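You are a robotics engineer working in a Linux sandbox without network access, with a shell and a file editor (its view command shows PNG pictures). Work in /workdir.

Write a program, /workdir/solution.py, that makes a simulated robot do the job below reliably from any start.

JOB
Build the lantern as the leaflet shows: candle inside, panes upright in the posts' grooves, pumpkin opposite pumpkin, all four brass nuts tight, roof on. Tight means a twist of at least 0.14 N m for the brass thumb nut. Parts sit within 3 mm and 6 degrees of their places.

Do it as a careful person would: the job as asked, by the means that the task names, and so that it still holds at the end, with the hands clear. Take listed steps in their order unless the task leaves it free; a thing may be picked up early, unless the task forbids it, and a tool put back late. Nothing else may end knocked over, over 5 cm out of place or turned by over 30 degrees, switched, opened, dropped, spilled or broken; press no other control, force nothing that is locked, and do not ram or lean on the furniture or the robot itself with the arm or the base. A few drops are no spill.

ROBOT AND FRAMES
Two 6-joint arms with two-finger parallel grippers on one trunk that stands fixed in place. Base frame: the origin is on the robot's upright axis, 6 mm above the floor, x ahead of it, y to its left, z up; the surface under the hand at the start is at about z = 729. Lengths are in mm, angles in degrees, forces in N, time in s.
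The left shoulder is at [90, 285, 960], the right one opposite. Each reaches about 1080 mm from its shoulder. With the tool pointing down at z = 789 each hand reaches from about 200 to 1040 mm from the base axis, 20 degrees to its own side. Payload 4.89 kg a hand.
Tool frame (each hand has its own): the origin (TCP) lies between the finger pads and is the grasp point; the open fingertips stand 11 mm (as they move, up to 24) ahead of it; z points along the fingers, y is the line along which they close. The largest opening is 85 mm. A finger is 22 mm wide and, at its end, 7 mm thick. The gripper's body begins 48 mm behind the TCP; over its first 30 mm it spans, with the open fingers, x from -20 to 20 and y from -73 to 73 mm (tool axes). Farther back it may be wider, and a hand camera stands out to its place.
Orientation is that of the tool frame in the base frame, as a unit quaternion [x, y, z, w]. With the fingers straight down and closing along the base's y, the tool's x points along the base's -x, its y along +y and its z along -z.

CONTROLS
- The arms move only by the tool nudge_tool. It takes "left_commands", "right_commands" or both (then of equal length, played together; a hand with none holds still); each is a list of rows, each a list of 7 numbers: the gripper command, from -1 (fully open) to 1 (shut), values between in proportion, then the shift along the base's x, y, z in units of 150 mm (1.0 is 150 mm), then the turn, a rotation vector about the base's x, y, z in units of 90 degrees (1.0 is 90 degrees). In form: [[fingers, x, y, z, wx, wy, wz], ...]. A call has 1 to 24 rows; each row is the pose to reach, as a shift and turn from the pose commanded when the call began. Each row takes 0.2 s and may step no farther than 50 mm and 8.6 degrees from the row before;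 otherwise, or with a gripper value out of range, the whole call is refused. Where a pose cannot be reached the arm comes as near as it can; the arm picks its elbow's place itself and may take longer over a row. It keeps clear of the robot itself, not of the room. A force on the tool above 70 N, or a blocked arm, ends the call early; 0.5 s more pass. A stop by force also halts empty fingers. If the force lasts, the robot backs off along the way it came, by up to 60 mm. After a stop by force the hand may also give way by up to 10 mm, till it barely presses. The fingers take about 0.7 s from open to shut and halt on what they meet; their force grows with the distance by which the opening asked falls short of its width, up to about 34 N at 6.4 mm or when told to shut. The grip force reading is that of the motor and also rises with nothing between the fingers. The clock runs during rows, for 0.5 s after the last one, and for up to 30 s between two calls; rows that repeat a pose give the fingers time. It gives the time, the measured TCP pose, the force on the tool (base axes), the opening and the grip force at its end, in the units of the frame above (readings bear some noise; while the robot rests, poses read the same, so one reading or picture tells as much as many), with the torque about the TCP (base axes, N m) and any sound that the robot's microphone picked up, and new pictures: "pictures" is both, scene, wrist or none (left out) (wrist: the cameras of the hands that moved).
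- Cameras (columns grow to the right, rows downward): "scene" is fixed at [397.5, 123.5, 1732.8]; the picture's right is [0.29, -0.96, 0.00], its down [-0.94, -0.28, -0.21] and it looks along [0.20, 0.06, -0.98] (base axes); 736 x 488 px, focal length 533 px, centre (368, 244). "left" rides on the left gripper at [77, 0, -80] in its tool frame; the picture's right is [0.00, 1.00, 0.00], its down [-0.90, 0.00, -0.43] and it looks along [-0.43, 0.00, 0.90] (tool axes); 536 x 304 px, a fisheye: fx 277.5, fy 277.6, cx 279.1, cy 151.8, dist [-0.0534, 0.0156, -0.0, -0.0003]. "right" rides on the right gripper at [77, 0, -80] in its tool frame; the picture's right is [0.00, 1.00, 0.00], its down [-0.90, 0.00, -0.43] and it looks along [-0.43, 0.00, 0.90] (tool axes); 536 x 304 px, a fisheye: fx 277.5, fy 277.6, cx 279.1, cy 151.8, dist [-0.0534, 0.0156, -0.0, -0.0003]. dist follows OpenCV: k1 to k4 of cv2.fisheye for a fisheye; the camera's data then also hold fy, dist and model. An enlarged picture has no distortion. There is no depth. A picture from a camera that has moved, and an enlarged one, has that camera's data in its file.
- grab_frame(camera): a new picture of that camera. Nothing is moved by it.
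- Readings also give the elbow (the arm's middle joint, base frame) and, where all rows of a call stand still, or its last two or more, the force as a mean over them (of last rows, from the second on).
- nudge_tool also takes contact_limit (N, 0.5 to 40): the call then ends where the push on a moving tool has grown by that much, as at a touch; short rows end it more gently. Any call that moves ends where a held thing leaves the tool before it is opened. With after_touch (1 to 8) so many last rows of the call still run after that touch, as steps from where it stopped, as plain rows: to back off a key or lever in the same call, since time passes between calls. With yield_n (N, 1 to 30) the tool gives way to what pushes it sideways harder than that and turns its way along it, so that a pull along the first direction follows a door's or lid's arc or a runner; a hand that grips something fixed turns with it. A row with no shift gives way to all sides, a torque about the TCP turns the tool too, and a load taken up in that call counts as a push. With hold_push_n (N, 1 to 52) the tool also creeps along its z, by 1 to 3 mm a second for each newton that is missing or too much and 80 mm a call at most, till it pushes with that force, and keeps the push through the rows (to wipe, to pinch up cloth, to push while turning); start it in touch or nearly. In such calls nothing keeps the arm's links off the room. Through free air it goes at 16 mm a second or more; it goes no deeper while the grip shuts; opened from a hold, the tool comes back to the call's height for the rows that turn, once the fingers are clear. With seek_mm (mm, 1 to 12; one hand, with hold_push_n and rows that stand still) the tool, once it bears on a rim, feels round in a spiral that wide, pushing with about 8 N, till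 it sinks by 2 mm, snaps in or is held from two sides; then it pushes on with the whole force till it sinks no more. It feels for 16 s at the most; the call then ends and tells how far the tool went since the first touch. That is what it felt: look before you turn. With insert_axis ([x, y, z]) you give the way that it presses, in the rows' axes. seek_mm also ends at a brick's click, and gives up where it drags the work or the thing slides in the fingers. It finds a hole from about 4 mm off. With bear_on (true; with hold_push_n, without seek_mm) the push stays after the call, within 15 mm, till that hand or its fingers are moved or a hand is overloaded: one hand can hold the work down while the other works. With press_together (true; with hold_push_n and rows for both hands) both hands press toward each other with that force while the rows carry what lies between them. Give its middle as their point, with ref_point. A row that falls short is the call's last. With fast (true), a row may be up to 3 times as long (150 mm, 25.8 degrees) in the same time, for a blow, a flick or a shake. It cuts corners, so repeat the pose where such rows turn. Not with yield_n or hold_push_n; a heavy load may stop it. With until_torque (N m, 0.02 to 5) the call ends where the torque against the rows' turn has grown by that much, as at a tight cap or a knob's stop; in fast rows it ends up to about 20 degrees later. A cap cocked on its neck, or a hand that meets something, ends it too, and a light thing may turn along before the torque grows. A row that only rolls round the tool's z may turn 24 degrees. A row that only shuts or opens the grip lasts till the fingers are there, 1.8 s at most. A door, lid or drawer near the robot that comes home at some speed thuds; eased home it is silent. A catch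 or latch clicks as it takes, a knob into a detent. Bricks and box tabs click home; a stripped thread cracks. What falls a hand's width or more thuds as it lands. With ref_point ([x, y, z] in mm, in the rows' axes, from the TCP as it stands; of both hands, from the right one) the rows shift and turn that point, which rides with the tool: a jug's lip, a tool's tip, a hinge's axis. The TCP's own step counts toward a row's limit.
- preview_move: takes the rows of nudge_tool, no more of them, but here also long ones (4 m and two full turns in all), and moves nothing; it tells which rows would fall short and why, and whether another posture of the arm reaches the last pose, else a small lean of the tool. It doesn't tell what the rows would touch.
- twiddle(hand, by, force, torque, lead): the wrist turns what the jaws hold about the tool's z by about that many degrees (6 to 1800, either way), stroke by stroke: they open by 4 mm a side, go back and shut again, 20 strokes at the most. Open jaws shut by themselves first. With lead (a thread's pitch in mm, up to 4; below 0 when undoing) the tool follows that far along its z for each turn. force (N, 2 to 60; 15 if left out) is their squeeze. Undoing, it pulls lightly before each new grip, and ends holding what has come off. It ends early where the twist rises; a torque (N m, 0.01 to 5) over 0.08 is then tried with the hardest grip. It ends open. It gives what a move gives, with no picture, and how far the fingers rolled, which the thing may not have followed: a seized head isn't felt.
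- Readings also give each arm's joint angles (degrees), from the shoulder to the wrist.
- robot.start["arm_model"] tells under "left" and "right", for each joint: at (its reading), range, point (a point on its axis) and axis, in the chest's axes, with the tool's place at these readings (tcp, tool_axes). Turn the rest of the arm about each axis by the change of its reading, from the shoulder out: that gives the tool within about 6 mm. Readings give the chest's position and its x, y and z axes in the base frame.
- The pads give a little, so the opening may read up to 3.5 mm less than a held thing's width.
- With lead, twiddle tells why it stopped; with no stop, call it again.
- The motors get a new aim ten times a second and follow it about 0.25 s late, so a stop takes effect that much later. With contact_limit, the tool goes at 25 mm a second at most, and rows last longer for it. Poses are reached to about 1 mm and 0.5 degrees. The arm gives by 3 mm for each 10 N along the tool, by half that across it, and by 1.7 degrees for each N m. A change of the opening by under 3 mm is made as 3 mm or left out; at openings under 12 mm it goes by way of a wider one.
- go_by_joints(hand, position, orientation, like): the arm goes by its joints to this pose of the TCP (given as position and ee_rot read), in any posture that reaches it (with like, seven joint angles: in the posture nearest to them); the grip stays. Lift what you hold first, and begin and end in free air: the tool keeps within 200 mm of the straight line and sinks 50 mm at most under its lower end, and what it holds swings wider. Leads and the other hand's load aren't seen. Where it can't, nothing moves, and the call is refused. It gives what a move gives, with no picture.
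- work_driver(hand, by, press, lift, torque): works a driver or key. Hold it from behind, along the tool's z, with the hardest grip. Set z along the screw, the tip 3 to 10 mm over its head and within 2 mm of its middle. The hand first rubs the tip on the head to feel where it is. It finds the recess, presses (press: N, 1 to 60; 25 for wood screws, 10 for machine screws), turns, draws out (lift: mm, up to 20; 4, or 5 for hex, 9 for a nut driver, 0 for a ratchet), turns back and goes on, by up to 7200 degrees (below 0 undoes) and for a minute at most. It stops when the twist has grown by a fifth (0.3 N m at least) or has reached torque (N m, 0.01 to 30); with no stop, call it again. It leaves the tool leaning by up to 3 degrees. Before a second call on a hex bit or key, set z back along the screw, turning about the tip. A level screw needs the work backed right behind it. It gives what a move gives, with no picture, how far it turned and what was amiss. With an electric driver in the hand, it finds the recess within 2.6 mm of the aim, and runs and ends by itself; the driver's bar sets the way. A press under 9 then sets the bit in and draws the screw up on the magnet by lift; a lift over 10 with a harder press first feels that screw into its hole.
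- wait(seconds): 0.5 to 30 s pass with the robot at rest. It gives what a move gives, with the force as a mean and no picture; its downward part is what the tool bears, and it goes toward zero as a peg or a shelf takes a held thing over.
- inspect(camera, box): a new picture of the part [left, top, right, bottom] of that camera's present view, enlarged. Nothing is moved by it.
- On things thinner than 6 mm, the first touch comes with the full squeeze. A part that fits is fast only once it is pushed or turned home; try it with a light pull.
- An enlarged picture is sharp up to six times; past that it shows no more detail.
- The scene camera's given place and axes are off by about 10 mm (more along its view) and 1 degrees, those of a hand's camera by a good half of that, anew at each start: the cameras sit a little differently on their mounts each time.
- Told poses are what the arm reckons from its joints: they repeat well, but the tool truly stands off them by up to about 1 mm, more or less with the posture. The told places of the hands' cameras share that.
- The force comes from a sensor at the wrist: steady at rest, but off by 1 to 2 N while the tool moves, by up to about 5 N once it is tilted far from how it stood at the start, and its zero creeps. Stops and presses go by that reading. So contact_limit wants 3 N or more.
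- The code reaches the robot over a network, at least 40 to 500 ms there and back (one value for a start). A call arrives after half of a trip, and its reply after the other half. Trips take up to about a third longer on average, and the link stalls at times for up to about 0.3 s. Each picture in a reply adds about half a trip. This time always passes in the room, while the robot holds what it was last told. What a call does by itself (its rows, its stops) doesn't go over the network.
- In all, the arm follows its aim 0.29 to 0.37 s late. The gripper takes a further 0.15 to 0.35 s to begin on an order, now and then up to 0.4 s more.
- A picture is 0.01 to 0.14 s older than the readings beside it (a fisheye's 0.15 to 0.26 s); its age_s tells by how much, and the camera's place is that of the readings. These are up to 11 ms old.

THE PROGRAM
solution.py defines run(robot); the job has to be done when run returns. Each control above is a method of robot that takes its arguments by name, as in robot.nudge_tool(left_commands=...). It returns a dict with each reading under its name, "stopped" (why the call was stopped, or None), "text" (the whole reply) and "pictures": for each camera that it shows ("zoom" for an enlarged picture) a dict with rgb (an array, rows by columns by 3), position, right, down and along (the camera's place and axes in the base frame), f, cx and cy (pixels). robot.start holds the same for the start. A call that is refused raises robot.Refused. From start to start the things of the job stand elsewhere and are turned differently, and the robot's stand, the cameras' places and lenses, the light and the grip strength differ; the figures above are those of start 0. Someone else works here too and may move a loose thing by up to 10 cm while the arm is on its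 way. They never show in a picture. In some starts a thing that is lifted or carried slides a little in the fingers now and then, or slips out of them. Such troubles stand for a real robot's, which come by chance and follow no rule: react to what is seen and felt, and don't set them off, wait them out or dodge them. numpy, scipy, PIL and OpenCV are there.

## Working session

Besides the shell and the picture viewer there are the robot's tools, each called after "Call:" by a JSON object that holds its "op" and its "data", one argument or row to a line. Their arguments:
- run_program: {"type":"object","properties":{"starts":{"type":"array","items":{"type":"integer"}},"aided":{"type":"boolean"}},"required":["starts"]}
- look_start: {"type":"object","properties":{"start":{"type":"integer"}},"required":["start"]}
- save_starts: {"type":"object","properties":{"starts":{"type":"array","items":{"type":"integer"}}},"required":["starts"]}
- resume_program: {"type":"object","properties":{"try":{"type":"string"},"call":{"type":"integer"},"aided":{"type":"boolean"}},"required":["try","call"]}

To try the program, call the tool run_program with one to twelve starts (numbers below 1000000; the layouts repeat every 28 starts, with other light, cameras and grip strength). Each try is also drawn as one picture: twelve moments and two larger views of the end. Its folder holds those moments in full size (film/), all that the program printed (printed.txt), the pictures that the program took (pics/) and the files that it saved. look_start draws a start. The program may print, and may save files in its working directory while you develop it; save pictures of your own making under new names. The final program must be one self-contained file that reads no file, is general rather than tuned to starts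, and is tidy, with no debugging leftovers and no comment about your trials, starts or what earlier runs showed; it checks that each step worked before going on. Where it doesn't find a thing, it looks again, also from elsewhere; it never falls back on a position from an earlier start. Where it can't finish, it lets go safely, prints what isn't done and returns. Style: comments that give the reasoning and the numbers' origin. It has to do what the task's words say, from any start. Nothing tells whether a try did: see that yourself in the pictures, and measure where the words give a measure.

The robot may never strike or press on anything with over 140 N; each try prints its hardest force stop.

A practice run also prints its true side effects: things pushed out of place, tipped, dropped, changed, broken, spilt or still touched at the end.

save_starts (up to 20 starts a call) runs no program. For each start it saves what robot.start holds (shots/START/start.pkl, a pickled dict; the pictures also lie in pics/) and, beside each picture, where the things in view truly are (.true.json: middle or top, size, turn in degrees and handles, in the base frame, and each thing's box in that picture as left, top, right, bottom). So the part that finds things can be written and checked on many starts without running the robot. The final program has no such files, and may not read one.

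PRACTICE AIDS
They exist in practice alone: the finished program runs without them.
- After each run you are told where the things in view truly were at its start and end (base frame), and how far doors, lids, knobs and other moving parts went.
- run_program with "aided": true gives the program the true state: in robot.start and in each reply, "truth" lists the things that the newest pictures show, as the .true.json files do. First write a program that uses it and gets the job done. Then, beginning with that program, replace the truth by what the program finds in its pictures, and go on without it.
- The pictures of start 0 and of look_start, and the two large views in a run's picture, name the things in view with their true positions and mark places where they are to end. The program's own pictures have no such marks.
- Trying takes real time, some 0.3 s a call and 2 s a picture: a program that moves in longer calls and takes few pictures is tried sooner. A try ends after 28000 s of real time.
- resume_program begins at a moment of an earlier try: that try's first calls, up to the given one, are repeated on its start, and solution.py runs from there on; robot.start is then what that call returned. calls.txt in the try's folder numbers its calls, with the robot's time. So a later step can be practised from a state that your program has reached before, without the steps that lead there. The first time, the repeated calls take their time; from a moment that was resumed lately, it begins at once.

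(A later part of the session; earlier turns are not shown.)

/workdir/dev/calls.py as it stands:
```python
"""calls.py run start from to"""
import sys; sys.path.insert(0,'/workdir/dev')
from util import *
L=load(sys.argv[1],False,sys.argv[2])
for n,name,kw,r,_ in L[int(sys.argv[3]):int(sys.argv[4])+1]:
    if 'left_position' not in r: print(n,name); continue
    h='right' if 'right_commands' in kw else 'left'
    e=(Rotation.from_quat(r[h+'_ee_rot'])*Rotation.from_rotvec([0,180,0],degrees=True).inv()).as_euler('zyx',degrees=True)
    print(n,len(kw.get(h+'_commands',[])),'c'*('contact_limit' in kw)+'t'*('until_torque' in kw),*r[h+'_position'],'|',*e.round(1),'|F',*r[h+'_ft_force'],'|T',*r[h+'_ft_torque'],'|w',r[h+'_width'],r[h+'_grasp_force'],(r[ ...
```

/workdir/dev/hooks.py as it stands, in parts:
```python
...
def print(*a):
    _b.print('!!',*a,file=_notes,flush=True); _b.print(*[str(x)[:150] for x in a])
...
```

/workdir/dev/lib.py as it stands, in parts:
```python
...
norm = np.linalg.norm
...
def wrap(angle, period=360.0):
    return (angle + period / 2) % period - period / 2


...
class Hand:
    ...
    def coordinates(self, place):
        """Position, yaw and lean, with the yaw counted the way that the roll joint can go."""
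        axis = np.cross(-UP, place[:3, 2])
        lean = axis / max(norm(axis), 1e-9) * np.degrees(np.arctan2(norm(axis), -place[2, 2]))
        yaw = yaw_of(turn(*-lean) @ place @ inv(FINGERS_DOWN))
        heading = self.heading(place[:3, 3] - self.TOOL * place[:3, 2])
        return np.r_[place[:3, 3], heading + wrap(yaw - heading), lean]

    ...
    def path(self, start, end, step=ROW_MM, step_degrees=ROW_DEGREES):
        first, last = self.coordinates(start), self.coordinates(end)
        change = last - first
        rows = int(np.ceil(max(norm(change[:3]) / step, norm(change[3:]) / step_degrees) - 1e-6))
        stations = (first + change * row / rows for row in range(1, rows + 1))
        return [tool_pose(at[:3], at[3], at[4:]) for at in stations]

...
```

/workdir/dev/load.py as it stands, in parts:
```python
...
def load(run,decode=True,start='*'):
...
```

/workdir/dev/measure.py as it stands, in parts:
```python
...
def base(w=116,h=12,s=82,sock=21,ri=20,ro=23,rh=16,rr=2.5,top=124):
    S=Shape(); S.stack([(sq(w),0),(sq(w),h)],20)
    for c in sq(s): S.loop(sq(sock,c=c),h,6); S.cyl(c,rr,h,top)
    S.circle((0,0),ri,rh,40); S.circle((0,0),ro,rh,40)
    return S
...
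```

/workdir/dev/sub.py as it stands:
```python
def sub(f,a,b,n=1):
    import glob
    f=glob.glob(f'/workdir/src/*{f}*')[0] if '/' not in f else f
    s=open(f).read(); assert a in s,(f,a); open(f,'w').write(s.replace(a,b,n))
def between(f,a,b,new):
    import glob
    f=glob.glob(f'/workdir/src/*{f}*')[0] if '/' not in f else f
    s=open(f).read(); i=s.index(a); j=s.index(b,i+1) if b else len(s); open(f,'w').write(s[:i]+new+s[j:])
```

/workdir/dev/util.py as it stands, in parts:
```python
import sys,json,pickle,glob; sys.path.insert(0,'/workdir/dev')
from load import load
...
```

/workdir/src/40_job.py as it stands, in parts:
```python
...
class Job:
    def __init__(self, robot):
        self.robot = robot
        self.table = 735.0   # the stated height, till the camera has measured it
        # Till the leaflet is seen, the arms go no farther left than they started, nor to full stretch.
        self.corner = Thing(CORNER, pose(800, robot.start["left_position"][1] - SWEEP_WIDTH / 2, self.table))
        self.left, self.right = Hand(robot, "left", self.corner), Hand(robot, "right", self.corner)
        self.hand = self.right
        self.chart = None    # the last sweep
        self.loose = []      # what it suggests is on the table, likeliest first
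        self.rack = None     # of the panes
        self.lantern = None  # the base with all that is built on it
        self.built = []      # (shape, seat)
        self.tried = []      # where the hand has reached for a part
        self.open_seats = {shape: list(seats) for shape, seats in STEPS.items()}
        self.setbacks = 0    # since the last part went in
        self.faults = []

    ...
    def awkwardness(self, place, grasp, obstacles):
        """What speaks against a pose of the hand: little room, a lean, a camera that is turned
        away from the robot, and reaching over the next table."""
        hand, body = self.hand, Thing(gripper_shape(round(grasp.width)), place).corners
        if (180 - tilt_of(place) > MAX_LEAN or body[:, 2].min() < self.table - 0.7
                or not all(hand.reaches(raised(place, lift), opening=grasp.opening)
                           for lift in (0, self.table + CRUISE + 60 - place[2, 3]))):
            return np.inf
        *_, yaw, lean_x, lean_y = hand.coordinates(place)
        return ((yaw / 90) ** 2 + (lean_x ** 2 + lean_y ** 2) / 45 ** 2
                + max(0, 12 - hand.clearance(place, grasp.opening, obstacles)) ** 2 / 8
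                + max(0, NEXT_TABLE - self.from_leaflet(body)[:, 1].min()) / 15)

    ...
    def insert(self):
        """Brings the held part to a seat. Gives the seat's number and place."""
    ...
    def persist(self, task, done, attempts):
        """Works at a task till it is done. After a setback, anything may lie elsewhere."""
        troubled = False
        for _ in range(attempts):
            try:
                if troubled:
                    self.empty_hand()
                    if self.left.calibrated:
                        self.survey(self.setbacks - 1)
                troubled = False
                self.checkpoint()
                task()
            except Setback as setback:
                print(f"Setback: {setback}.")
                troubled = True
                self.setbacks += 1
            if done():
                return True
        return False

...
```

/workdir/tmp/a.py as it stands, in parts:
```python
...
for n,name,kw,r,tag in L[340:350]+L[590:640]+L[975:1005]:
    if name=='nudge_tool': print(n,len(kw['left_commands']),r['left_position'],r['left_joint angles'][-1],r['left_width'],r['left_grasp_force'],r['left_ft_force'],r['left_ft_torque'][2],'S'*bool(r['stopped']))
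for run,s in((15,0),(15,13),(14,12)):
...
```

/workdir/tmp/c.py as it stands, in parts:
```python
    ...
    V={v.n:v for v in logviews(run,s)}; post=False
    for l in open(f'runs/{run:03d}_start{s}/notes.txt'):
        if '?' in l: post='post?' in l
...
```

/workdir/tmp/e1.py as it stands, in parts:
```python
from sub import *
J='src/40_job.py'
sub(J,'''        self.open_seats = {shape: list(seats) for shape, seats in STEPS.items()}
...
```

```bash
cd /workdir && for s in 57 58 59 60 63 64 65 66 67; do python3 dev/digest.py 24 $s -q | cut -c1-330; done
```

```text
== 024_start57
100 post?.92/.92 v3 v3 v3 v3 v4 v3 v3 v3 v3 v3 v110 v110 v96 v96 v96 v96 v0 ok
264 post?.85/.65 v96 v96 v3 v3 v3 v3 v3 v3 v3 v3 v3 v3 v110 v110 v109 v110 v109 v96 v96 v3 v3 v3 v3 v3 v3 v3 v3 v3 v-0 ok
620 nut?.86/.82 v4 v4 v4 v4 v4 v3 v3 v4 v4 v5 v-0 gap0.01 tw0.24x3 ok
848 roof?.80/.99 ag.68(0.18 0.22) v0 sits.92/0.22 !!The lantern is built. twists 0.23 0.24 0.23 0.24
== 024_start58
613 roof?.80/.79 v5 v5 v5 v5 v5 v4 v5 v5 v5 v0 ok !!The lantern is built. twists 0.14 0.16 0.15 0.19 0.17 0.15 0.2 0.17 0.16 0.17 0.15 0.17 0.13 0.15 0.15 0.19
== 024_start59
140 post?.85/.63 v96 v96 v96 v3 v3 v3 v3 v3 v3 v3 v3 v3 v3 v3 v3 v3 v3 v3 v3 v3 v3 v2 v3 v96 v2 v3 v3 v3 v3 v3 v3 v3 v3 v3 v3 !!the post does not go in. v-0
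808 roof?.76/.99 v5 v1 sits.96/0.14 !!The lantern is built. twists 0.26 0.26 0.21 0.24
== 024_start60
99 post?.92/.71 SLID(q0.63 -0.01 1.74) v96 v3 v3 v3 v3 v2 v3 v3 v3 v3 v-0 ok
177 post?.93/.89 v3 v3 v3 v3 v-0 ok
601 roof?.73/.00 v1 sits.93/0.27 !!The lantern is built. twists 0.25 0.27 0.26 0.24
== 024_start63
652 roof?.66/.99 ANY.67t0 v1 ok !!The lantern is built. twists 0.15 0.16 0.15 0.15 0.16 0.15 0.15 0.16 0.15 0.16 0.15 0.16 0.14 0.16 0.15 0.15
== 024_start64
198 post?.83/.70 v96 v96 v3 v3 v3 v3 v3 v3 v-0 ok
289 pumpkin?.95/.55 TURN(q0.71|q0.83 -0.19 1.58 -0.29) s(.76 4.17) v5 s(.74 1.36) v3 v3 v3 v3 v3 s(.73 -1.41) v5 s(.74 1.32) v3 v3 v3 s(.80 2.26) v1 ok(2.22 0.48 -0.04)
633 nut?.86/.70 stop4(y105 l15>l91) TURN(q0.74|q0.85 1.52 0.14 -0.01) v1
800 roof?.78/.00 v5 v0 sits.94/0.09 !!The lantern is built. twists 0.17 0.17 0.19 0.17 0.16 0.16 0.16 0.19 0.17 0.17 0.19 0.2 0.19 0.16 0.19 0.19
== 024_start65
212 pumpkin?.97/.71 v90 v90 s(.63 -0.94) v91 v4 v4 s(.78 1.94) v2 v3 v2 s(.73 1.02) v1 ok
688 roof?.86/.99 v0 sits.97/0.15 !!The lantern is built. twists 0.15 0.19 0.18 0.19 0.17 0.17 0.19 0.17 0.18 0.2 0.18 0.19 0.16 0.15 0.19 0.15
== 024_start66
77 candle?.87/.77 ag.02(2.87 6.45) !!the candle is not as it was seen.
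128 post?.89/.68 v96 v96 v3 v3 v3 v0 ok
196 post?.90/.65 v96 v96 v96 v96 v-0 ok
241 post?.92/.74 !!the left hand did not arrive: stopped in row 11 (left hand): the held thing left the tool;
277 post?.88/.81 v3 v3 v3 v3 v3 v3 v3 v3 v3 v-0 ok
715 roof?.79/.00 v5 v1 sits.97/0.19 !!The lantern is built. twists 0.24 0.26 0.23 0.21
== 024_start67
98 post?.92/.78 v2 v3 v3 v2 v3 v3 v3 v2 v3 v3 v95 v96 v96 v-1 ok
271 pumpkin?.98/.10 ANY.85t0 v-0 ok
571 roof?.81/.99 v1 ok !!The lantern is built. twists 0.23 0.26 0.27 0.24
```

```bash
cd /workdir && python3 dev/calls.py 24 56 484 522 | cut -c1-170; echo; python3 dev/calls.py 24 62 394 424 | cut -c1-170
```

```text
484 3  612.5 93.2 890.2 | 179.5 -0.1 0.1 |F -0.3 -0.2 0.5 |T 0.02 -0.03 0.02 |w 19.5 38.6 
485 3  612.6 93.2 891.1 | 179.5 -0.1 0.1 |F -0.4 -0.3 0.4 |T 0.03 -0.04 0.02 |w 19.5 38.2 
486 3  612.8 91.9 890.0 | 179.5 -0.0 0.1 |F 0.0 -0.2 0.5 |T 0.03 0.02 0.03 |w 19.5 38.8 
487 13 c 612.4 92.4 885.5 | 179.5 -0.0 0.1 |F -1.2 0.3 -0.2 |T 0.02 0.02 0.05 |w 19.5 38.7 row 8 : the force on the tool changed by
488 inspect
489 1  612.8 92.4 889.7 | 179.5 -0.1 0.1 |F -0.1 -0.2 0.0 |T 0.03 -0.01 0.02 |w 19.5 38.8 
490 2  612.8 92.6 888.6 | 179.5 -0.0 0.1 |F -0.5 -0.1 0.1 |T 0.01 -0.07 0.01 |w 19.5 39.0 
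491 11 c 612.9 92.5 885.6 | 179.5 -0.0 0.1 |F -0.2 0.2 0.8 |T 0.02 0.01 0.02 |w 19.5 38.9 row 6 : the force on the tool changed by
492 inspect
493 1  613.9 92.5 889.7 | 179.5 -0.1 0.1 |F -0.3 -0.4 -0.5 |T 0.04 -0.02 0.02 |w 19.5 38.6 
494 2  613.7 92.6 888.4 | 179.5 -0.0 0.1 |F -0.5 -0.4 -0.7 |T 0.05 -0.06 0.02 |w 19.5 38.7 
495 3  612.4 93.2 888.0 | 179.5 -0.0 0.1 |F 0.2 -0.1 -0.3 |T 0.01 0.05 0.03 |w 19.5 38.8 
496 3  612.4 93.2 887.7 | 179.5 -0.0 0.1 |F -0.2 0.1 -0.5 |T -0.02 -0.02 0.02 |w 19.5 39.1 
497 3  612.4 93.2 888.5 | 179.5 -0.0 0.1 |F -0.2 -0.2 0.3 |T 0.02 -0.03 0.02 |w 19.5 39.0 
498 11 c 613.0 93.1 881.8 | 179.5 -0.1 0.2 |F 0.0 -0.8 1.3 |T 0.12 -0.02 0.05 |w 19.5 38.7 row 9 : the force on the tool changed by
499 24  612.7 93.0 881.7 | -3.1 0.1 0.2 |F 0.1 0.1 -0.2 |T -0.03 0.01 -0.19 |w 19.5 38.9 
500 24  613.0 93.4 881.7 | 146.4 -0.0 -0.0 |F -0.1 -0.2 -0.1 |T 0.04 -0.03 0.05 |w 19.5 39.0 
501 4  613.1 93.4 881.7 | 119.6 0.1 0.1 |F 0.0 -0.4 0.6 |T 0.06 -0.01 0.04 |w 19.5 39.1 
502 3  613.0 93.4 881.7 | 119.7 0.1 0.1 |F -0.3 -0.6 0.4 |T 0.06 -0.03 0.03 |w 30.4 0.0 
503 16 t 612.7 93.2 880.9 | -168.5 -0.0 -0.0 |F -0.5 -0.2 3.7 |T 0.05 -0.02 0.04 |w 19.5 38.7 
504 17  613.0 93.2 880.8 | 146.8 0.0 -0.1 |F 0.3 -0.2 0.9 |T 0.02 0.05 0.02 |w 30.4 0.1 
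505 17 t 613.1 93.5 880.3 | -168.6 -0.1 0.0 |F 0.0 0.2 3.5 |T 0.0 0.03 0.04 |w 19.5 38.5 
506 17  612.8 93.4 880.4 | 146.8 0.0 -0.1 |F -0.1 -0.5 0.5 |T 0.05 0.0 0.03 |w 30.4 0.1 
507 17 t 613.0 93.2 879.6 | -168.5 -0.0 -0.0 |F -0.3 0.4 3.2 |T 0.01 0.03 0.04 |w 19.5 39.2 
508 17  613.2 93.1 879.7 | 146.6 -0.0 -0.0 |F -0.1 -0.1 0.4 |T 0.01 -0.01 0.02 |w 30.4 0.1 
509 17 t 613.3 93.2 878.8 | -168.6 -0.0 -0.0 |F -0.5 -0.3 3.2 |T 0.07 -0.04 0.05 |w 19.5 39.2 
510 17  613.1 93.0 879.0 | 146.9 0.0 -0.1 |F 0.1 -0.4 0.9 |T 0.07 0.01 0.03 |w 30.4 0.1 
511 17 t 613.2 92.9 878.3 | -168.5 -0.1 0.0 |F 0.2 0.1 2.8 |T 0.02 0.08 0.04 |w 19.5 38.8 
512 17  612.8 92.8 878.2 | 146.9 0.1 0.0 |F 0.1 0.0 0.2 |T 0.0 0.02 0.02 |w 30.4 0.1 
513 17 t 613.0 92.7 877.9 | -168.6 0.1 -0.0 |F -0.2 -0.6 3.5 |T 0.1 0.0 0.03 |w 19.5 38.4 
514 17  613.0 93.1 877.7 | 146.9 0.2 0.1 |F -0.2 0.1 0.8 |T -0.01 -0.02 0.02 |w 30.4 0.1 
515 24 t 613.5 92.7 877.4 | -7.3 -0.1 0.1 |F -0.6 -0.3 2.8 |T 0.07 0.0 0.04 |w 19.5 38.9 
516 22 t 613.0 93.2 876.8 | -114.3 -0.0 -0.3 |F 0.3 -0.4 1.1 |T 0.05 -0.03 -0.08 |w 19.5 38.6 row 16 : the torque grew by the amount a
517 7  613.0 92.8 878.0 | -24.0 -0.2 0.1 |F -0.3 -0.2 0.6 |T 0.01 -0.03 0.01 |w 30.4 0.1 
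518 3  613.1 92.8 877.9 | -24.2 -0.2 0.1 |F -2.3 0.9 9.4 |T 0.05 0.02 -0.01 |w 19.5 38.7 
519 4  613.3 92.7 877.8 | -30.9 -0.5 -0.0 |F -1.3 0.2 8.7 |T 0.07 0.06 0.16 |w 19.5 39.2 
520 4  613.6 92.6 877.5 | -37.6 -0.1 -0.1 |F -1.1 0.2 7.5 |T 0.08 0.08 0.17 |w 19.5 38.7 
521 4  613.7 92.4 877.4 | -44.7 -0.3 -0.4 |F -0.5 -1.7 6.5 |T -0.03 0.02 0.25 |w 19.5 39.4 
522 4  613.6 92.4 877.2 | -51.7 -0.4 -0.3 |F -0.4 -2.6 6.6 |T 0.08 0.06 0.26 |w 19.5 38.4 

394 18  444.2 -210.6 916.6 | 147.3 0.2 0.2 |F 0.2 -0.1 -1.1 |T 0.02 0.07 -0.02 |w 19.7 35.3 
395 inspect
396 inspect
397 3  444.2 -210.4 887.2 | 147.4 0.2 0.2 |F 0.3 -0.4 -0.9 |T 0.03 0.06 -0.01 |w 19.7 36.1 
398 3  444.1 -210.2 887.7 | 147.4 0.2 0.2 |F -0.1 -0.8 -0.9 |T 0.09 -0.01 -0.01 |w 19.7 35.2 
399 3  444.3 -210.4 888.7 | 147.4 0.2 0.2 |F 0.0 -0.8 -1.5 |T 0.08 0.01 -0.01 |w 19.7 36.2 
400 13 c 444.0 -210.4 879.3 | 147.4 0.2 0.2 |F 0.8 -1.4 0.1 |T 0.09 0.18 -0.03 |w 19.7 36.1 row 12 : the force on the tool changed b
401 24  444.7 -209.6 879.2 | -35.3 -0.0 0.1 |F 0.7 -0.6 -0.7 |T 0.09 0.13 -0.24 |w 19.0 35.5 
402 24  444.8 -209.9 879.1 | 114.0 0.3 0.0 |F 0.5 -0.2 -0.9 |T 0.02 0.03 -0.01 |w 19.7 35.7 
403 4  445.1 -209.8 879.1 | 87.6 0.2 0.0 |F 1.2 -0.9 -1.0 |T 0.11 0.13 0.0 |w 19.7 35.7 
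404 3  444.3 -210.7 883.3 | 87.6 0.2 0.0 |F 1.1 -0.8 -1.0 |T 0.09 0.18 -0.03 |w 30.3 0.1 
405 16 t 444.4 -210.3 882.6 | 161.5 0.1 -0.2 |F 0.5 -0.5 2.5 |T 0.08 0.09 0.0 |w 19.7 35.6 
406 17  444.7 -210.4 882.6 | 116.8 0.3 0.0 |F 0.4 -0.4 -0.5 |T 0.07 0.07 -0.02 |w 30.9 0.0 
407 17 t 444.4 -210.4 881.9 | 161.7 0.1 -0.2 |F 0.2 -0.8 2.4 |T 0.1 0.05 0.01 |w 19.7 35.5 
408 17  444.5 -210.4 881.9 | 116.8 0.1 0.1 |F 1.1 -1.1 -0.8 |T 0.14 0.17 -0.02 |w 30.9 0.1 
409 17 t 444.5 -210.4 880.9 | 161.8 0.2 0.0 |F 0.5 -0.4 2.5 |T 0.09 0.09 0.0 |w 19.7 36.1 
410 17  444.6 -210.3 880.7 | 116.9 0.3 0.2 |F 0.3 -0.8 -0.9 |T 0.11 0.05 -0.01 |w 30.9 0.1 
411 17 t 444.4 -210.5 880.1 | 161.7 0.0 -0.2 |F 0.5 -1.0 0.0 |T 0.1 0.04 0.01 |w 19.7 35.9 
412 17  444.8 -210.3 880.8 | 117.0 0.4 -0.0 |F 0.2 -0.5 -1.2 |T 0.05 0.04 -0.03 |w 30.9 0.1 
413 17 t 444.3 -210.2 880.2 | 161.6 0.0 -0.1 |F 0.0 -0.1 1.5 |T 0.04 0.03 0.0 |w 19.7 36.3 
414 17  444.3 -210.0 879.9 | 116.9 0.3 -0.1 |F -0.3 -0.6 -0.9 |T 0.04 0.0 0.0 |w 30.9 0.1 
415 17 t 444.2 -210.3 879.1 | 161.7 0.3 -0.3 |F 0.2 -0.4 2.1 |T 0.09 0.06 0.0 |w 19.7 36.1 
416 17  444.3 -210.3 878.9 | 117.0 0.3 -0.1 |F 0.3 -1.0 -0.7 |T 0.13 0.05 -0.02 |w 30.9 0.1 
417 24 t 444.6 -210.7 878.7 | -37.1 -0.1 0.1 |F 0.4 -1.0 1.9 |T 0.12 0.06 0.01 |w 19.7 36.4 
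418 22 t 444.0 -210.4 878.6 | -146.8 -0.1 -0.2 |F 0.6 -0.9 -0.5 |T 0.07 0.04 -0.13 |w 19.7 36.1 row 16 : the torque grew by the amount a
419 7  444.3 -210.4 879.3 | -56.5 -0.3 -0.0 |F 0.0 -0.6 -1.3 |T 0.09 0.02 -0.01 |w 30.3 0.1 
420 3  444.5 -210.3 879.3 | -56.7 -0.3 -0.0 |F -0.6 0.6 5.1 |T 0.15 0.05 -0.03 |w 19.7 36.1 
421 4  444.6 -210.6 879.0 | -63.3 -0.3 -0.2 |F -0.3 0.5 6.4 |T 0.12 0.08 0.11 |w 19.7 35.7 
422 4  444.7 -210.8 878.9 | -70.2 -0.4 -0.3 |F -0.6 0.4 5.0 |T 0.12 0.06 0.18 |w 19.7 35.3 
423 4  444.5 -210.9 878.9 | -76.9 -0.4 -0.4 |F -0.7 0.6 5.3 |T 0.07 0.07 0.19 |w 19.7 36.1 
424 3  444.6 -210.9 878.9 | -76.9 -0.4 -0.4 |F -0.2 -0.2 -0.3 |T 0.0 -0.01 -0.02 |w 30.3 0.0 
```

```bash
cd /workdir && python3 dev/calls.py 24 61 716 728 j | cut -c1-200; python3 dev/calls.py 24 61 764 772 j | cut -c1-200; echo; python3 dev/calls.py 24 62 500 512 j | cut -c1-200
```

```text
716 3  704.8 153.7 886.8 | -131.7 0.1 0.2 |F 0.1 0.4 -1.2 |T -0.05 0.06 0.03 |w 19.5 44.5  11.5 34.2 0.0 83.6 117.6 90.2 -120.2
717 3  704.0 153.2 886.4 | -131.7 0.1 0.2 |F 0.9 0.3 -1.5 |T -0.03 0.16 0.03 |w 19.5 45.0  11.5 34.1 0.0 83.7 117.7 90.2 -120.2
718 3  704.0 153.1 886.2 | -131.7 0.1 0.2 |F 0.4 0.0 -1.8 |T 0.01 0.09 0.02 |w 19.5 44.9  11.5 34.1 0.0 83.7 117.7 90.2 -120.2
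719 3  704.9 153.1 886.5 | -131.7 0.1 0.3 |F 0.6 -0.2 -1.0 |T 0.02 0.12 0.03 |w 19.5 45.0  11.5 34.2 0.0 83.6 117.6 90.2 -120.2
720 13 c 704.6 153.1 881.5 | -131.7 0.1 0.3 |F -0.2 -0.2 -1.1 |T 0.0 0.12 0.03 |w 19.5 44.7 row 9 : the force on the tool changed by 11.5 34.5 0.0 83.9 118.2 90.2 -120.2
721 inspect
722 1  704.6 153.0 885.6 | -131.7 0.1 0.2 |F -0.1 -0.1 -2.1 |T 0.01 0.04 0.03 |w 19.5 45.1  11.5 34.2 0.0 83.7 117.8 90.2 -120.2
723 2  704.4 152.9 884.2 | -131.7 0.1 0.3 |F 0.6 -0.1 -2.2 |T 0.03 0.12 0.03 |w 19.5 44.7  11.5 34.3 0.0 83.8 117.9 90.2 -120.2
724 3  704.3 152.9 884.3 | -131.5 0.3 -0.1 |F 0.5 0.0 -2.1 |T 0.0 0.13 0.01 |w 19.5 44.5  11.4 34.3 0.0 83.7 117.6 89.8 -120.2
725 3  704.2 153.0 884.2 | -131.5 0.3 -0.1 |F 0.7 0.3 -1.7 |T -0.05 0.14 0.04 |w 19.5 45.1  11.4 34.3 0.0 83.7 117.6 89.8 -120.2
726 11 c 703.7 154.1 877.9 | -131.6 0.4 -0.2 |F 0.1 2.0 -1.0 |T -0.15 0.04 0.03 |w 19.5 44.4 row 8 : the force on the tool changed by 11.3 34.6 0.0 84.3 118.6 89.8 -120.3
727 24  703.7 154.1 877.9 | -38.5 0.2 -0.2 |F 2.4 3.2 -0.9 |T -0.03 0.07 0.03 |w 19.5 44.4  11.3 34.5 0.0 84.5 118.8 89.7 -27.3
728 24  703.7 153.4 877.8 | 139.1 0.1 0.4 |F -0.4 2.7 -0.3 |T 0.02 0.08 0.02 |w 19.5 45.0  11.5 34.6 0.0 84.3 118.8 90.4 150.7
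764 3  658.6 -123.3 759.8 | 82.1 0.2 0.0 |F 0.2 0.4 -0.3 |T -0.04 0.05 0.03 |w 30.8 0.0  32.7 56.8 0.0 62.3 118.9 89.9 114.9
765 3  657.2 -122.7 759.8 | 82.1 0.2 0.0 |F 0.4 -0.2 -0.4 |T 0.05 0.09 0.02 |w 30.8 0.0  32.7 56.6 0.0 62.7 119.1 89.9 114.9
766 3  657.5 -123.8 759.9 | 82.1 0.2 0.0 |F 0.4 -0.4 -0.7 |T 0.07 0.08 0.03 |w 30.8 0.0  32.7 56.7 0.0 62.4 118.9 89.9 114.9
767 3  657.5 -123.8 760.0 | 82.1 0.2 0.0 |F 0.2 -0.1 -0.7 |T 0.04 0.06 0.02 |w 19.5 44.6  32.7 56.7 0.0 62.4 118.9 89.9 114.9
768 4  658.1 -123.7 784.9 | 82.1 0.2 0.0 |F -0.1 0.6 -1.8 |T -0.07 0.01 0.02 |w 19.5 44.9  32.7 55.0 0.0 61.8 116.6 89.9 114.9
769 6  658.0 -124.0 915.1 | 82.1 0.2 0.1 |F 0.1 -0.3 -2.1 |T 0.05 0.04 0.02 |w 19.5 45.3  32.7 48.0 0.0 54.8 102.6 89.9 114.9
770 24  697.1 105.4 914.0 | -94.8 -0.1 0.1 |F 0.2 -0.1 -1.4 |T 0.03 0.06 0.02 |w 19.5 44.8  15.5 34.0 0.0 79.4 113.5 90.1 -79.4
771 6  704.5 153.3 914.2 | -131.4 -0.0 -0.1 |F 0.2 -0.2 -1.0 |T 0.05 0.06 0.02 |w 19.5 45.1  11.4 32.4 0.0 82.2 114.6 89.9 -120.1
772 inspect

500 18  516.4 -244.9 919.5 | 154.9 0.4 -0.0 |F 0.4 -0.3 -0.9 |T 0.04 0.08 0.02 |w 20.1 35.8  45.9 47.5 0.0 55.0 102.3 89.7 -159.2
501 inspect
502 inspect
503 3  516.4 -245.4 894.0 | 154.9 0.4 -0.0 |F -0.2 -0.9 -0.5 |T 0.11 -0.01 -0.01 |w 20.1 36.0  45.9 48.6 0.0 57.0 105.3 89.7 -159.2
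504 3  516.0 -244.7 893.6 | 154.6 0.4 -0.3 |F 0.2 -1.1 -0.8 |T 0.12 0.04 -0.02 |w 20.1 34.8  45.8 48.4 0.0 57.3 105.5 89.5 -159.6
505 3  515.9 -244.8 894.2 | 154.6 0.4 -0.3 |F 0.1 -0.7 -1.1 |T 0.07 0.05 -0.02 |w 20.1 36.0  45.8 48.4 0.0 57.2 105.4 89.5 -159.6
506 3  516.6 -244.1 893.0 | 154.6 0.4 -0.3 |F 0.0 -0.8 -1.3 |T 0.08 0.03 -0.03 |w 20.1 35.3  45.8 48.4 0.0 57.4 105.6 89.5 -159.6
507 13 c 516.9 -244.6 885.4 | 154.6 0.5 -0.2 |F 0.4 -1.4 0.4 |T 0.12 0.04 0.0 |w 19.7 35.2 row 11 : the force on the tool changed b 45.8 48.9 0.0 57.7 106.4 89.5 -159.6
508 24  516.7 -245.1 885.4 | 138.6 0.4 -0.1 |F 2.2 0.0 0.1 |T 0.12 0.05 -0.01 |w 19.7 35.8  45.8 49.0 0.0 57.4 106.1 89.6 -175.6
509 3  515.6 -245.1 885.4 | 138.6 0.4 -0.1 |F 0.6 -1.0 -0.1 |T 0.12 0.11 -0.01 |w 30.3 0.1  45.9 48.9 0.0 57.7 106.2 89.6 -175.5
510 3  515.3 -245.2 934.8 | 138.6 0.4 -0.1 |F 0.0 -1.1 -1.3 |T 0.15 0.02 -0.02 |w 30.3 0.0  45.9 47.0 0.0 53.7 100.4 89.6 -175.5
511 24  371.6 229.9 1003.0 | -44.2 -0.0 -0.3 |F 0.7 -0.9 -0.7 |T 0.13 0.12 -0.01 |w 85.3 0.0  9.7 -18.5 0.0 126.1 107.6 89.8 -34.4
512 8  334.7 348.6 1020.0 | 0.2 -0.0 -0.1 |F 0.4 -1.1 -0.8 |T 0.14 0.07 -0.02 |w 85.3 0.1  -13.7 -34.2 0.0 131.4 97.2 89.9 -13.4
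```

```bash
cd /workdir && cat > tmp/e2.py <<'E'
from sub import *
J='src/40_job.py'
sub(J,'''        *_, yaw, lean_x, lean_y = hand.coordinates(place)
        return ((yaw / 90) ** 2 + (lean_x ** 2 + lean_y ** 2) / 45 ** 2
''','''        yaw, *lean = hand.coordinates(place)[3:]
        return ((yaw / 90) ** 2 + (norm(lean) / 45) ** 2
''')
E
PYTHONPATH=dev python3 tmp/e2.py
cat > tmp/nutang.py <<'E'
import sys,re; sys.path.insert(0,'/workdir/dev')
from util import *
run=int(sys.argv[1])
for s in sys.argv[2:]:
    L=load(run,False,s); T={n:r['truth'] for n,name,kw,r,_ in L if r.get('truth')}
    def things(n):
        t=T[n]; return t['things'] if isinstance(t,dict) and 'things' in t else t
    notes=open(f'runs/{run:03d}_start{s}/notes.txt').read().split('checkpoint'); out=[]
    for blk in notes:
        if 'twist' not in blk: continue
        a=int(re.findall(r'(\d+)\s+guides',blk)[-1]); b=int(re.findall(r'(\d+)\s+sits',blk)[0])
        tw=[float(x) for m in re.findall(r'twist \[([^\]]*)\]',blk) for x in m.split()]
        tcp=[r for n,_,_,r,_ in L if n<a and 'left_position' in r][-1]
        def rel(n):
            th=things(n); nut=min((t for t in th if 'nut' in t['name']),key=lambda t:norm(np.subtract(t['centre'],tcp['left_position']))); base=[t for t in th if 'base' in t['name']][0]
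            return nut['yaw']-base['yaw']
        out.append(f"{wrap(rel(a)-rel(b)-2140):.0f}deg/{sorted(tw)[-2]:.2f}")
    print(s,'grip',tcp['left_grasp_force'],*out)
E
python3 tmp/nutang.py 24 57 58 59 60 63 64 65 66 67
```

```text
57 grip 35.0 26deg/0.22 29deg/0.21 88deg/0.21 87deg/0.19
58 grip 21.9 106deg/0.16 28deg/0.17 27deg/0.17 27deg/0.15
59 grip 34.9 105deg/0.21 88deg/0.23 89deg/0.21 106deg/0.22
60 grip 35.0 27deg/0.21 30deg/0.22 30deg/0.21 29deg/0.22
63 grip 21.0 27deg/0.15 26deg/0.16 26deg/0.16 27deg/0.15
64 grip 25.0 106deg/0.17 108deg/0.16 103deg/0.19 105deg/0.19
65 grip 20.9 29deg/0.19 28deg/0.18 29deg/0.19 29deg/0.17
66 grip 41.5 28deg/0.21 29deg/0.20 25deg/0.19 28deg/0.20
67 grip 40.8 28deg/0.21 32deg/0.26 31deg/0.19 30deg/0.24
```

```bash
cd /workdir; ls -t tmp/*.py | head -40 | tr '\n' ' '; ls runs | tr '\n' ' '; grep -l "hold_push_n\|seek_mm" tmp/*.py
```

```text
tmp/nutang.py tmp/e2.py tmp/e1.py tmp/induce.py tmp/quick.py tmp/full.py tmp/e.py tmp/plans.py tmp/odd2.py tmp/regr.py tmp/odd.py tmp/x.py tmp/hints.py tmp/edit2.py tmp/edit1.py tmp/sweeps.py tmp/sc.py tmp/room.py tmp/drops.py tmp/leaf2.py tmp/tip.py tmp/lq.py tmp/leaf.py tmp/ld3.py tmp/ld2.py tmp/ld.py tmp/rim.py tmp/stats.py tmp/p3.py tmp/p2.py tmp/f.py tmp/p1.py tmp/d.py tmp/c.py tmp/a.py tmp/sol_015.py tmp/b.py tmp/exp.py tmp/exp_nut.py 003_start13 004_start13 005_start22 006_start2 006_start22 007_start22 008_start0 008_start1 008_start12 008_start3 008_start5 008_start6 009_start0 010_start0 011_start0 012_start0 013_start0 014_start12 015_start0 015_start13 016_start1 016_start2 016_start3 016_start4 017_start3 018_start3 019_start4 020_start10 020_start11 020_start12 020_start14 020_start15 020_start16 020_start17 020_start5 020_start6 020_start7 020_start8 020_start9 021_start6 022_start18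 022_start19 022_start20 022_start21 022_start22 022_start23 022_start24 022_start25 023_start29 023_start37 023_start40 023_start52 024_start56 024_start57 024_start58 024_start59 024_start60 024_start61 024_start62 024_start63 024_start64 024_start65 024_start66 024_start67 
```

```bash
cd /workdir && ls runs/021_start6; cut -c1-200 runs/021_start6/notes.txt | head -60; python3 dev/calls.py 21 6 14 60 | cut -c1-150 | head -50
```

```text
calls.txt
film
film.png
log.pkl
notes.txt
printed.txt
solution.py
5 0 mode 0 press 0.70 tilt [-0.05 0.22] caught 3.20 3.20 after 3.30 [0.10 0.80 2.10] None then 3.30
8 1 in 0.10
11 2 in 0.20
14 3 in 0.30
19 4 mode 0 press 0.70 tilt [-0.08 -0.44] caught 3.20 3.20 after 2.30 [-0.10 1.40 -0.50] None then 0.10
24 5 mode 0 press 1.30 tilt [-0.19 -0.11] caught 3.40 3.40 after 3.40 [-0.70 -0.70 2.40] None then 3.40
29 6 mode 1 press 0.70 tilt [0.36 -0.04] caught 3.00 3.00 after 2.90 [0.60 -0.70 2.40] None then 2.90
32 7 in 0.30
37 8 mode 0 press 0.70 tilt [0.03 -0.26] caught 3.30 3.30 after 3.10 [-1.00 0.40 2.20] None then 3.00
42 9 mode 0 press 1.30 tilt [-0.16 0.08] caught 3.20 3.20 after 1.60 [-1.10 0.80 -0.10] None then 0.10
47 10 mode 1 press 0.70 tilt [-0.07 -0.06] caught 3.30 3.30 after 2.20 [0.20 0.20 -0.40] None then 0.20
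52 11 mode 1 press 1.30 tilt [0.08 0.12] caught 3.30 3.30 after 1.90 [0.10 -0.70 -0.50] None then 0.00
57 12 mode 0 press 0.70 tilt [-0.05 0.27] caught 3.20 3.20 after 3.20 [1.00 -0.50 3.00] None then 3.20
62 13 mode 0 press 1.30 tilt [-0.44 0.53] caught 3.30 3.30 after 2.00 [0.00 1.40 -0.20] None then 0.10
65 14 in 0.40
68 15 in 0.30
73 16 mode 0 press 0.70 tilt [0.46 0.13] caught 3.10 3.10 after 3.10 [0.60 -0.30 3.20] None then 3.10
78 17 mode 0 press 1.30 tilt [-0.00 0.23] caught 3.10 3.10 after 3.00 [-0.30 0.50 2.80] None then 3.00
83 18 mode 1 press 0.70 tilt [0.14 0.15] caught 3.10 3.10 after 1.90 [1.10 -0.70 -1.00] None then 0.20
88 19 mode 1 press 1.30 tilt [-0.41 -0.23] caught 3.30 3.30 after 3.20 [0.50 -0.80 2.00] None then 3.20
93 20 mode 0 press 0.70 tilt [-0.41 0.61] caught 3.40 3.40 after 3.20 [1.00 -0.60 -0.10] None then 3.20
98 21 mode 0 press 1.30 tilt [0.12 -0.09] caught 3.10 3.10 after 1.60 [0.90 -1.20 0.00] None then 0.20
103 22 mode 1 press 0.70 tilt [0.46 0.22] caught 3.00 3.00 after 3.00 [-0.40 -0.60 3.50] None then 3.00
108 23 mode 1 press 1.30 tilt [0.02 0.24] caught 3.00 3.00 after 1.80 [0.70 -0.40 -0.40] None then 0.10
14 9 c 430.1 -131.6 838.1 | 13.7 0.4 0.1 |F 0.3 0.4 0.4 |T -0.08 0.0 0.03 |w 20.0 38.9 row 9 : the force on the tool changed by
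15 1  429.9 -131.5 845.8 | 13.7 0.4 0.1 |F 0.2 0.6 -1.0 |T -0.07 0.03 0.01 |w 20.0 38.9 
16 3  429.4 -131.8 843.8 | 13.7 -0.3 0.0 |F -0.2 1.4 -0.8 |T -0.03 0.05 0.02 |w 20.0 38.5 
17 9 c 429.3 -131.8 841.0 | 13.7 -0.4 -0.1 |F 0.0 0.5 0.2 |T -0.04 0.04 0.03 |w 20.0 38.8 row 7 : the force on the tool changed by
18 18  429.0 -132.7 840.1 | 13.7 -0.3 0.0 |F -0.1 1.4 -0.5 |T 0.04 0.05 0.04 |w 20.0 38.3 
19 6 c 429.3 -132.6 837.9 | 13.7 -0.4 -0.1 |F 0.1 0.3 0.5 |T 0.01 0.05 0.04 |w 20.0 38.6 row 6 : the force on the tool changed by
20 1  429.0 -132.6 845.4 | 13.7 -0.4 -0.1 |F 0.4 0.2 -1.2 |T -0.02 0.05 0.03 |w 20.0 39.0 
21 3  429.4 -130.5 844.0 | 13.7 0.2 -0.4 |F 0.3 -1.7 -0.1 |T 0.06 0.02 0.03 |w 20.0 38.8 
22 9 c 429.5 -130.7 841.2 | 13.7 0.2 -0.4 |F 0.1 0.1 0.1 |T -0.01 -0.01 0.04 |w 20.0 38.9 row 7 : the force on the tool changed by
23 18  429.4 -130.7 841.2 | 13.7 0.2 -0.1 |F -0.7 -0.7 2.4 |T -0.05 0.12 0.04 |w 20.0 38.5 
24 6 c 429.2 -130.8 841.2 | 13.7 0.1 -0.1 |F 0.7 -0.1 0.3 |T -0.03 0.01 0.03 |w 20.0 38.6 row 3 : the force on the tool changed by
25 1  429.7 -130.3 846.7 | 13.7 0.1 -0.1 |F -0.7 0.1 -1.0 |T -0.06 0.04 0.02 |w 20.0 38.9 
26 3  429.3 -131.0 845.0 | 13.7 0.3 0.3 |F 0.6 0.4 -0.7 |T -0.06 0.09 0.02 |w 20.0 38.8 
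27 9 c 429.3 -131.1 840.8 | 13.7 0.3 0.3 |F 0.2 0.4 0.2 |T -0.04 0.03 0.05 |w 20.0 39.4 row 8 : the force on the tool changed by
28 20  428.8 -131.3 840.7 | 13.7 0.0 0.3 |F 0.6 -0.7 2.4 |T -0.12 -0.01 0.04 |w 20.0 38.7 
29 6 c 428.8 -131.4 840.7 | 13.7 0.2 0.6 |F 0.2 0.7 0.8 |T -0.11 0.03 0.02 |w 20.0 38.8 row 4 : the force on the tool changed by
30 1  428.6 -131.2 846.4 | 13.7 0.2 0.6 |F 0.4 0.6 -0.4 |T -0.07 0.05 0.01 |w 20.0 38.6 
31 3  430.0 -130.3 844.4 | 13.7 0.3 -0.0 |F -1.9 0.0 0.4 |T -0.01 -0.02 0.03 |w 20.0 38.9 
32 9 c 430.2 -130.2 838.1 | 13.7 0.3 -0.0 |F 0.3 0.1 0.5 |T -0.03 0.02 0.02 |w 20.0 38.8 row 9 : the force on the tool changed by
33 1  430.0 -130.2 845.7 | 13.7 0.3 -0.0 |F 0.1 0.3 -0.8 |T -0.03 0.01 0.02 |w 20.0 39.0 
34 3  428.3 -131.7 844.1 | 13.7 0.0 0.1 |F 0.1 2.6 0.5 |T -0.09 0.02 0.02 |w 20.0 38.7 
35 9 c 428.1 -132.0 841.1 | 13.7 0.0 0.1 |F 0.4 0.5 0.3 |T -0.09 0.04 0.03 |w 20.0 38.4 row 7 : the force on the tool changed by
36 18  428.1 -132.8 840.9 | 13.7 0.1 -0.0 |F -1.0 0.4 2.2 |T -0.09 0.11 0.02 |w 20.0 38.7 
37 6 c 427.8 -132.6 840.8 | 13.7 0.0 -0.0 |F 0.0 -0.2 0.8 |T -0.03 0.04 0.02 |w 20.0 38.5 row 4 : the force on the tool changed by
38 1  428.1 -132.5 845.8 | 13.7 0.0 0.1 |F 0.3 0.5 -0.5 |T -0.06 0.04 0.01 |w 20.0 39.1 
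39 3  430.0 -131.4 845.0 | 13.7 0.3 -0.0 |F -2.7 1.4 0.6 |T -0.04 -0.04 0.02 |w 20.0 38.5 
40 9 c 430.0 -131.2 841.0 | 13.7 0.3 -0.0 |F 0.5 0.3 0.8 |T -0.08 0.04 0.03 |w 20.0 39.0 row 7 : the force on the tool changed by
41 18  430.8 -131.6 839.4 | 13.7 0.5 -0.1 |F -1.1 0.8 -0.1 |T -0.11 0.0 0.03 |w 20.0 38.4 
42 5 c 430.5 -131.4 837.9 | 13.7 0.3 -0.0 |F -0.1 0.0 0.7 |T -0.04 0.01 0.03 |w 20.0 39.0 row 5 : the force on the tool changed by
43 1  430.6 -131.3 845.9 | 13.7 0.3 -0.0 |F 0.1 0.2 -1.2 |T -0.01 0.01 0.02 |w 20.0 39.5 
44 3  428.8 -132.1 844.2 | 13.7 0.0 0.1 |F 2.0 1.2 -0.4 |T -0.07 0.11 0.02 |w 20.0 38.9 
45 9 c 429.0 -132.0 841.1 | 13.7 0.0 0.1 |F 0.7 0.2 0.3 |T -0.03 0.03 0.03 |w 20.0 38.4 row 6 : the force on the tool changed by
46 20  428.7 -132.5 840.0 | 13.7 -0.1 0.0 |F 0.2 0.2 -0.4 |T -0.05 0.0 0.02 |w 20.0 39.1 
47 6 c 428.6 -132.4 838.0 | 13.7 0.0 0.1 |F -0.2 0.3 0.0 |T -0.05 -0.04 0.02 |w 20.0 39.1 row 5 : the force on the tool changed by
48 1  428.6 -132.6 845.9 | 13.7 -0.1 0.1 |F -0.4 0.2 -1.3 |T -0.02 -0.06 0.02 |w 20.0 38.5 
49 3  429.4 -132.6 844.0 | 13.7 0.2 0.4 |F -0.5 0.2 -0.1 |T -0.03 -0.05 0.02 |w 20.0 38.6 
50 9 c 429.6 -132.6 841.1 | 13.7 0.2 0.3 |F -0.2 0.5 0.4 |T -0.06 -0.02 0.02 |w 20.0 39.1 row 5 : the force on the tool changed by
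51 20  429.6 -132.6 839.7 | 13.8 0.4 0.1 |F 0.1 -0.7 -0.5 |T -0.11 0.01 0.03 |w 20.0 38.8 
52 6 c 429.6 -133.0 837.8 | 13.8 0.4 0.2 |F -0.5 0.2 0.1 |T -0.08 -0.09 0.02 |w 20.0 38.9 row 5 : the force on the tool changed by
53 1  429.4 -132.8 846.0 | 13.8 0.4 0.3 |F -0.1 0.5 -0.4 |T -0.06 -0.01 0.02 |w 20.0 38.8 
54 3  428.8 -132.0 844.4 | 13.8 0.1 0.1 |F 1.1 -1.1 -0.5 |T -0.2 -0.1 0.02 |w 20.0 38.4 
55 9 c 428.7 -131.3 841.0 | 13.8 0.4 0.2 |F 0.3 0.1 0.6 |T -0.07 0.0 0.03 |w 20.0 38.1 row 6 : the force on the tool changed by
56 18  428.6 -131.3 841.0 | 13.7 0.1 0.2 |F 1.0 -0.5 3.0 |T -0.18 -0.13 0.02 |w 20.0 39.2 
57 6 c 428.8 -131.4 841.0 | 13.7 0.3 0.3 |F 0.7 0.4 0.4 |T -0.07 -0.03 0.02 |w 20.0 38.5 row 4 : the force on the tool changed by
58 1  428.5 -131.4 845.8 | 13.8 0.4 0.3 |F 0.1 0.7 -0.4 |T -0.08 0.01 0.02 |w 20.0 39.0 
59 3  429.0 -130.0 844.7 | 13.8 0.7 -0.3 |F 0.5 -1.3 0.7 |T -0.01 0.02 0.02 |w 20.0 38.8 
60 9 c 428.8 -129.8 841.1 | 13.8 0.7 -0.3 |F 0.4 -0.3 0.6 |T 0.03 0.05 0.03 |w 20.0 39.5 row 7 : the force on the tool changed by
```

```bash
cd /workdir && sed -n '/^140 /,/does not go in/p' runs/024_start59/notes.txt | grep -v "slide" | cut -c1-130 | head -60
```

```text
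140   sits 0.54 0.33 [0.40 -0.87 0.27 -0.13 0.23 1.57] 223.40
140 checkpoint
142 post? 0.85 0.63 [527.77 541.66 724.80 0.00 0.00 -55.13] 0.00
142   cost 0.00
145   again 0.79 [-0.12 -0.46 0.08 0.03 0.04 -0.04]
148   gripped 20.00 [0.31 0.19 0.05 0.23 -0.15 0.03] [-0.47 -0.35 0.05]
152   load [0.14 0.41 -0.01 0.15 0.00 -0.57] 0.77 0.81 [0.05 0.10 -0.93 0.02 -0.97 -0.41] 20.00
153   lantern 0.75 [0.39 0.01 -0.04]
153   guides
157   lowered [0.00 0.00] [-0.40 0.07] 95.77 [-0.06 0.00 0.06]
161   lowered [-0.60 -0.10] [-0.20 0.17] 95.67 [-0.06 0.00 0.06]
166   lowered [-0.90 -0.20] [-0.83 -0.25] 95.67 [-0.07 0.12 0.19]
171   lowered [-0.70 0.70] [-1.03 0.85] 2.67 [-0.07 0.12 0.19]
171   socket 0.87 [-1.19 1.51]
178   lowered [0.00 0.10] [0.09 -0.24] 2.57 [-0.06 0.00 0.23]
178   socket 0.91 [-0.55 0.34]
184   lowered [0.00 0.10] [0.34 0.02] 2.57 [-0.06 0.00 -0.13]
184   socket 0.88 [0.21 0.03]
188   lowered [-0.20 0.10] [-0.27 -0.02] 2.67 [-0.06 0.01 0.34]
188   socket 0.88 [-0.21 0.22]
195   lowered [-0.20 0.30] [-0.26 0.06] 2.87 [-0.06 0.01 0.34]
195   socket 0.89 [-0.29 0.50]
199   lowered [-0.20 0.40] [0.03 -0.24] 2.77 [-0.06 0.01 0.14]
199   socket 0.89 [0.04 -0.14]
206   lowered [-0.20 0.50] [-0.61 0.00] 2.67 [-0.06 0.01 0.12]
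206   socket 0.90 [-0.20 0.89]
213   lowered [-0.20 0.50] [-0.85 0.39] 2.57 [0.17 0.03 0.00]
213   socket 0.90 [-0.34 0.40]
217   lowered [0.10 0.50] [-0.02 0.69] 2.87 [0.16 0.03 0.10]
217   socket 0.92 [-0.34 0.24]
222   lowered [-0.30 0.60] [-0.38 0.45] 2.77 [0.16 0.03 -0.01]
222   socket 0.93 [-0.29 0.50]
226   load [0.06 -0.10 -0.01 -0.18 0.00 -0.33] 0.82 0.83 [-0.02 0.09 -1.01 -0.01 -1.00 -0.58] 20.00
227   lantern 0.73 [0.10 0.54 0.04]
227   guides
231   lowered [0.00 0.00] [0.31 0.37] 2.88 [-0.01 0.03 0.13]
231   socket 0.88 [0.14 0.06]
237   lowered [-0.10 -0.20] [-0.32 -0.39] 2.78 [-0.01 0.03 -0.04]
237   socket 0.88 [0.17 0.07]
244   lowered [0.00 -0.10] [-0.30 0.54] 2.78 [-0.01 0.03 0.00]
244   socket 0.92 [-0.34 0.22]
249   lowered [0.10 -0.30] [0.04 -0.38] 2.78 [-0.01 0.03 -0.07]
249   socket 0.89 [-0.04 -0.20]
253   lowered [-0.50 0.20] [-0.71 0.32] 2.68 [-0.01 0.03 0.03]
253   socket 0.90 [-0.34 0.63]
257   lowered [0.50 -0.30] [0.42 -0.51] 2.88 [-0.01 0.03 0.10]
257   socket 0.91 [-0.15 0.03]
261   lowered [-0.50 0.40] [-0.63 0.16] 2.88 [-0.01 0.03 0.00]
261   socket 0.92 [-0.17 0.52]
265   lowered [-0.50 0.50] [-0.56 0.44] 2.68 [-0.01 0.03 -0.11]
265   socket 0.90 [-0.43 0.53]
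269   lowered [-0.50 0.50] [-1.04 0.30] 2.48 [-0.01 0.03 0.03]
269   socket 0.89 [-0.49 0.45]
276   lowered [-0.50 0.60] [-0.65 0.35] 2.58 [-0.02 0.03 0.33]
276   socket 0.91 [-0.54 0.51]
280   load [-0.09 -0.01 -0.01 -0.08 0.00 -0.17] 0.79 0.80 [0.15 0.11 -0.99 -0.01 -1.07 -0.56] 20.00
281   lantern 0.74 [0.32 0.37 0.32]
281   guides
287   lowered [0.00 0.00] [0.23 0.55] 95.78 [0.13 0.05 0.04]
294   lowered [0.50 0.50] [0.57 0.16] 2.38 [0.14 -0.06 0.04]
```

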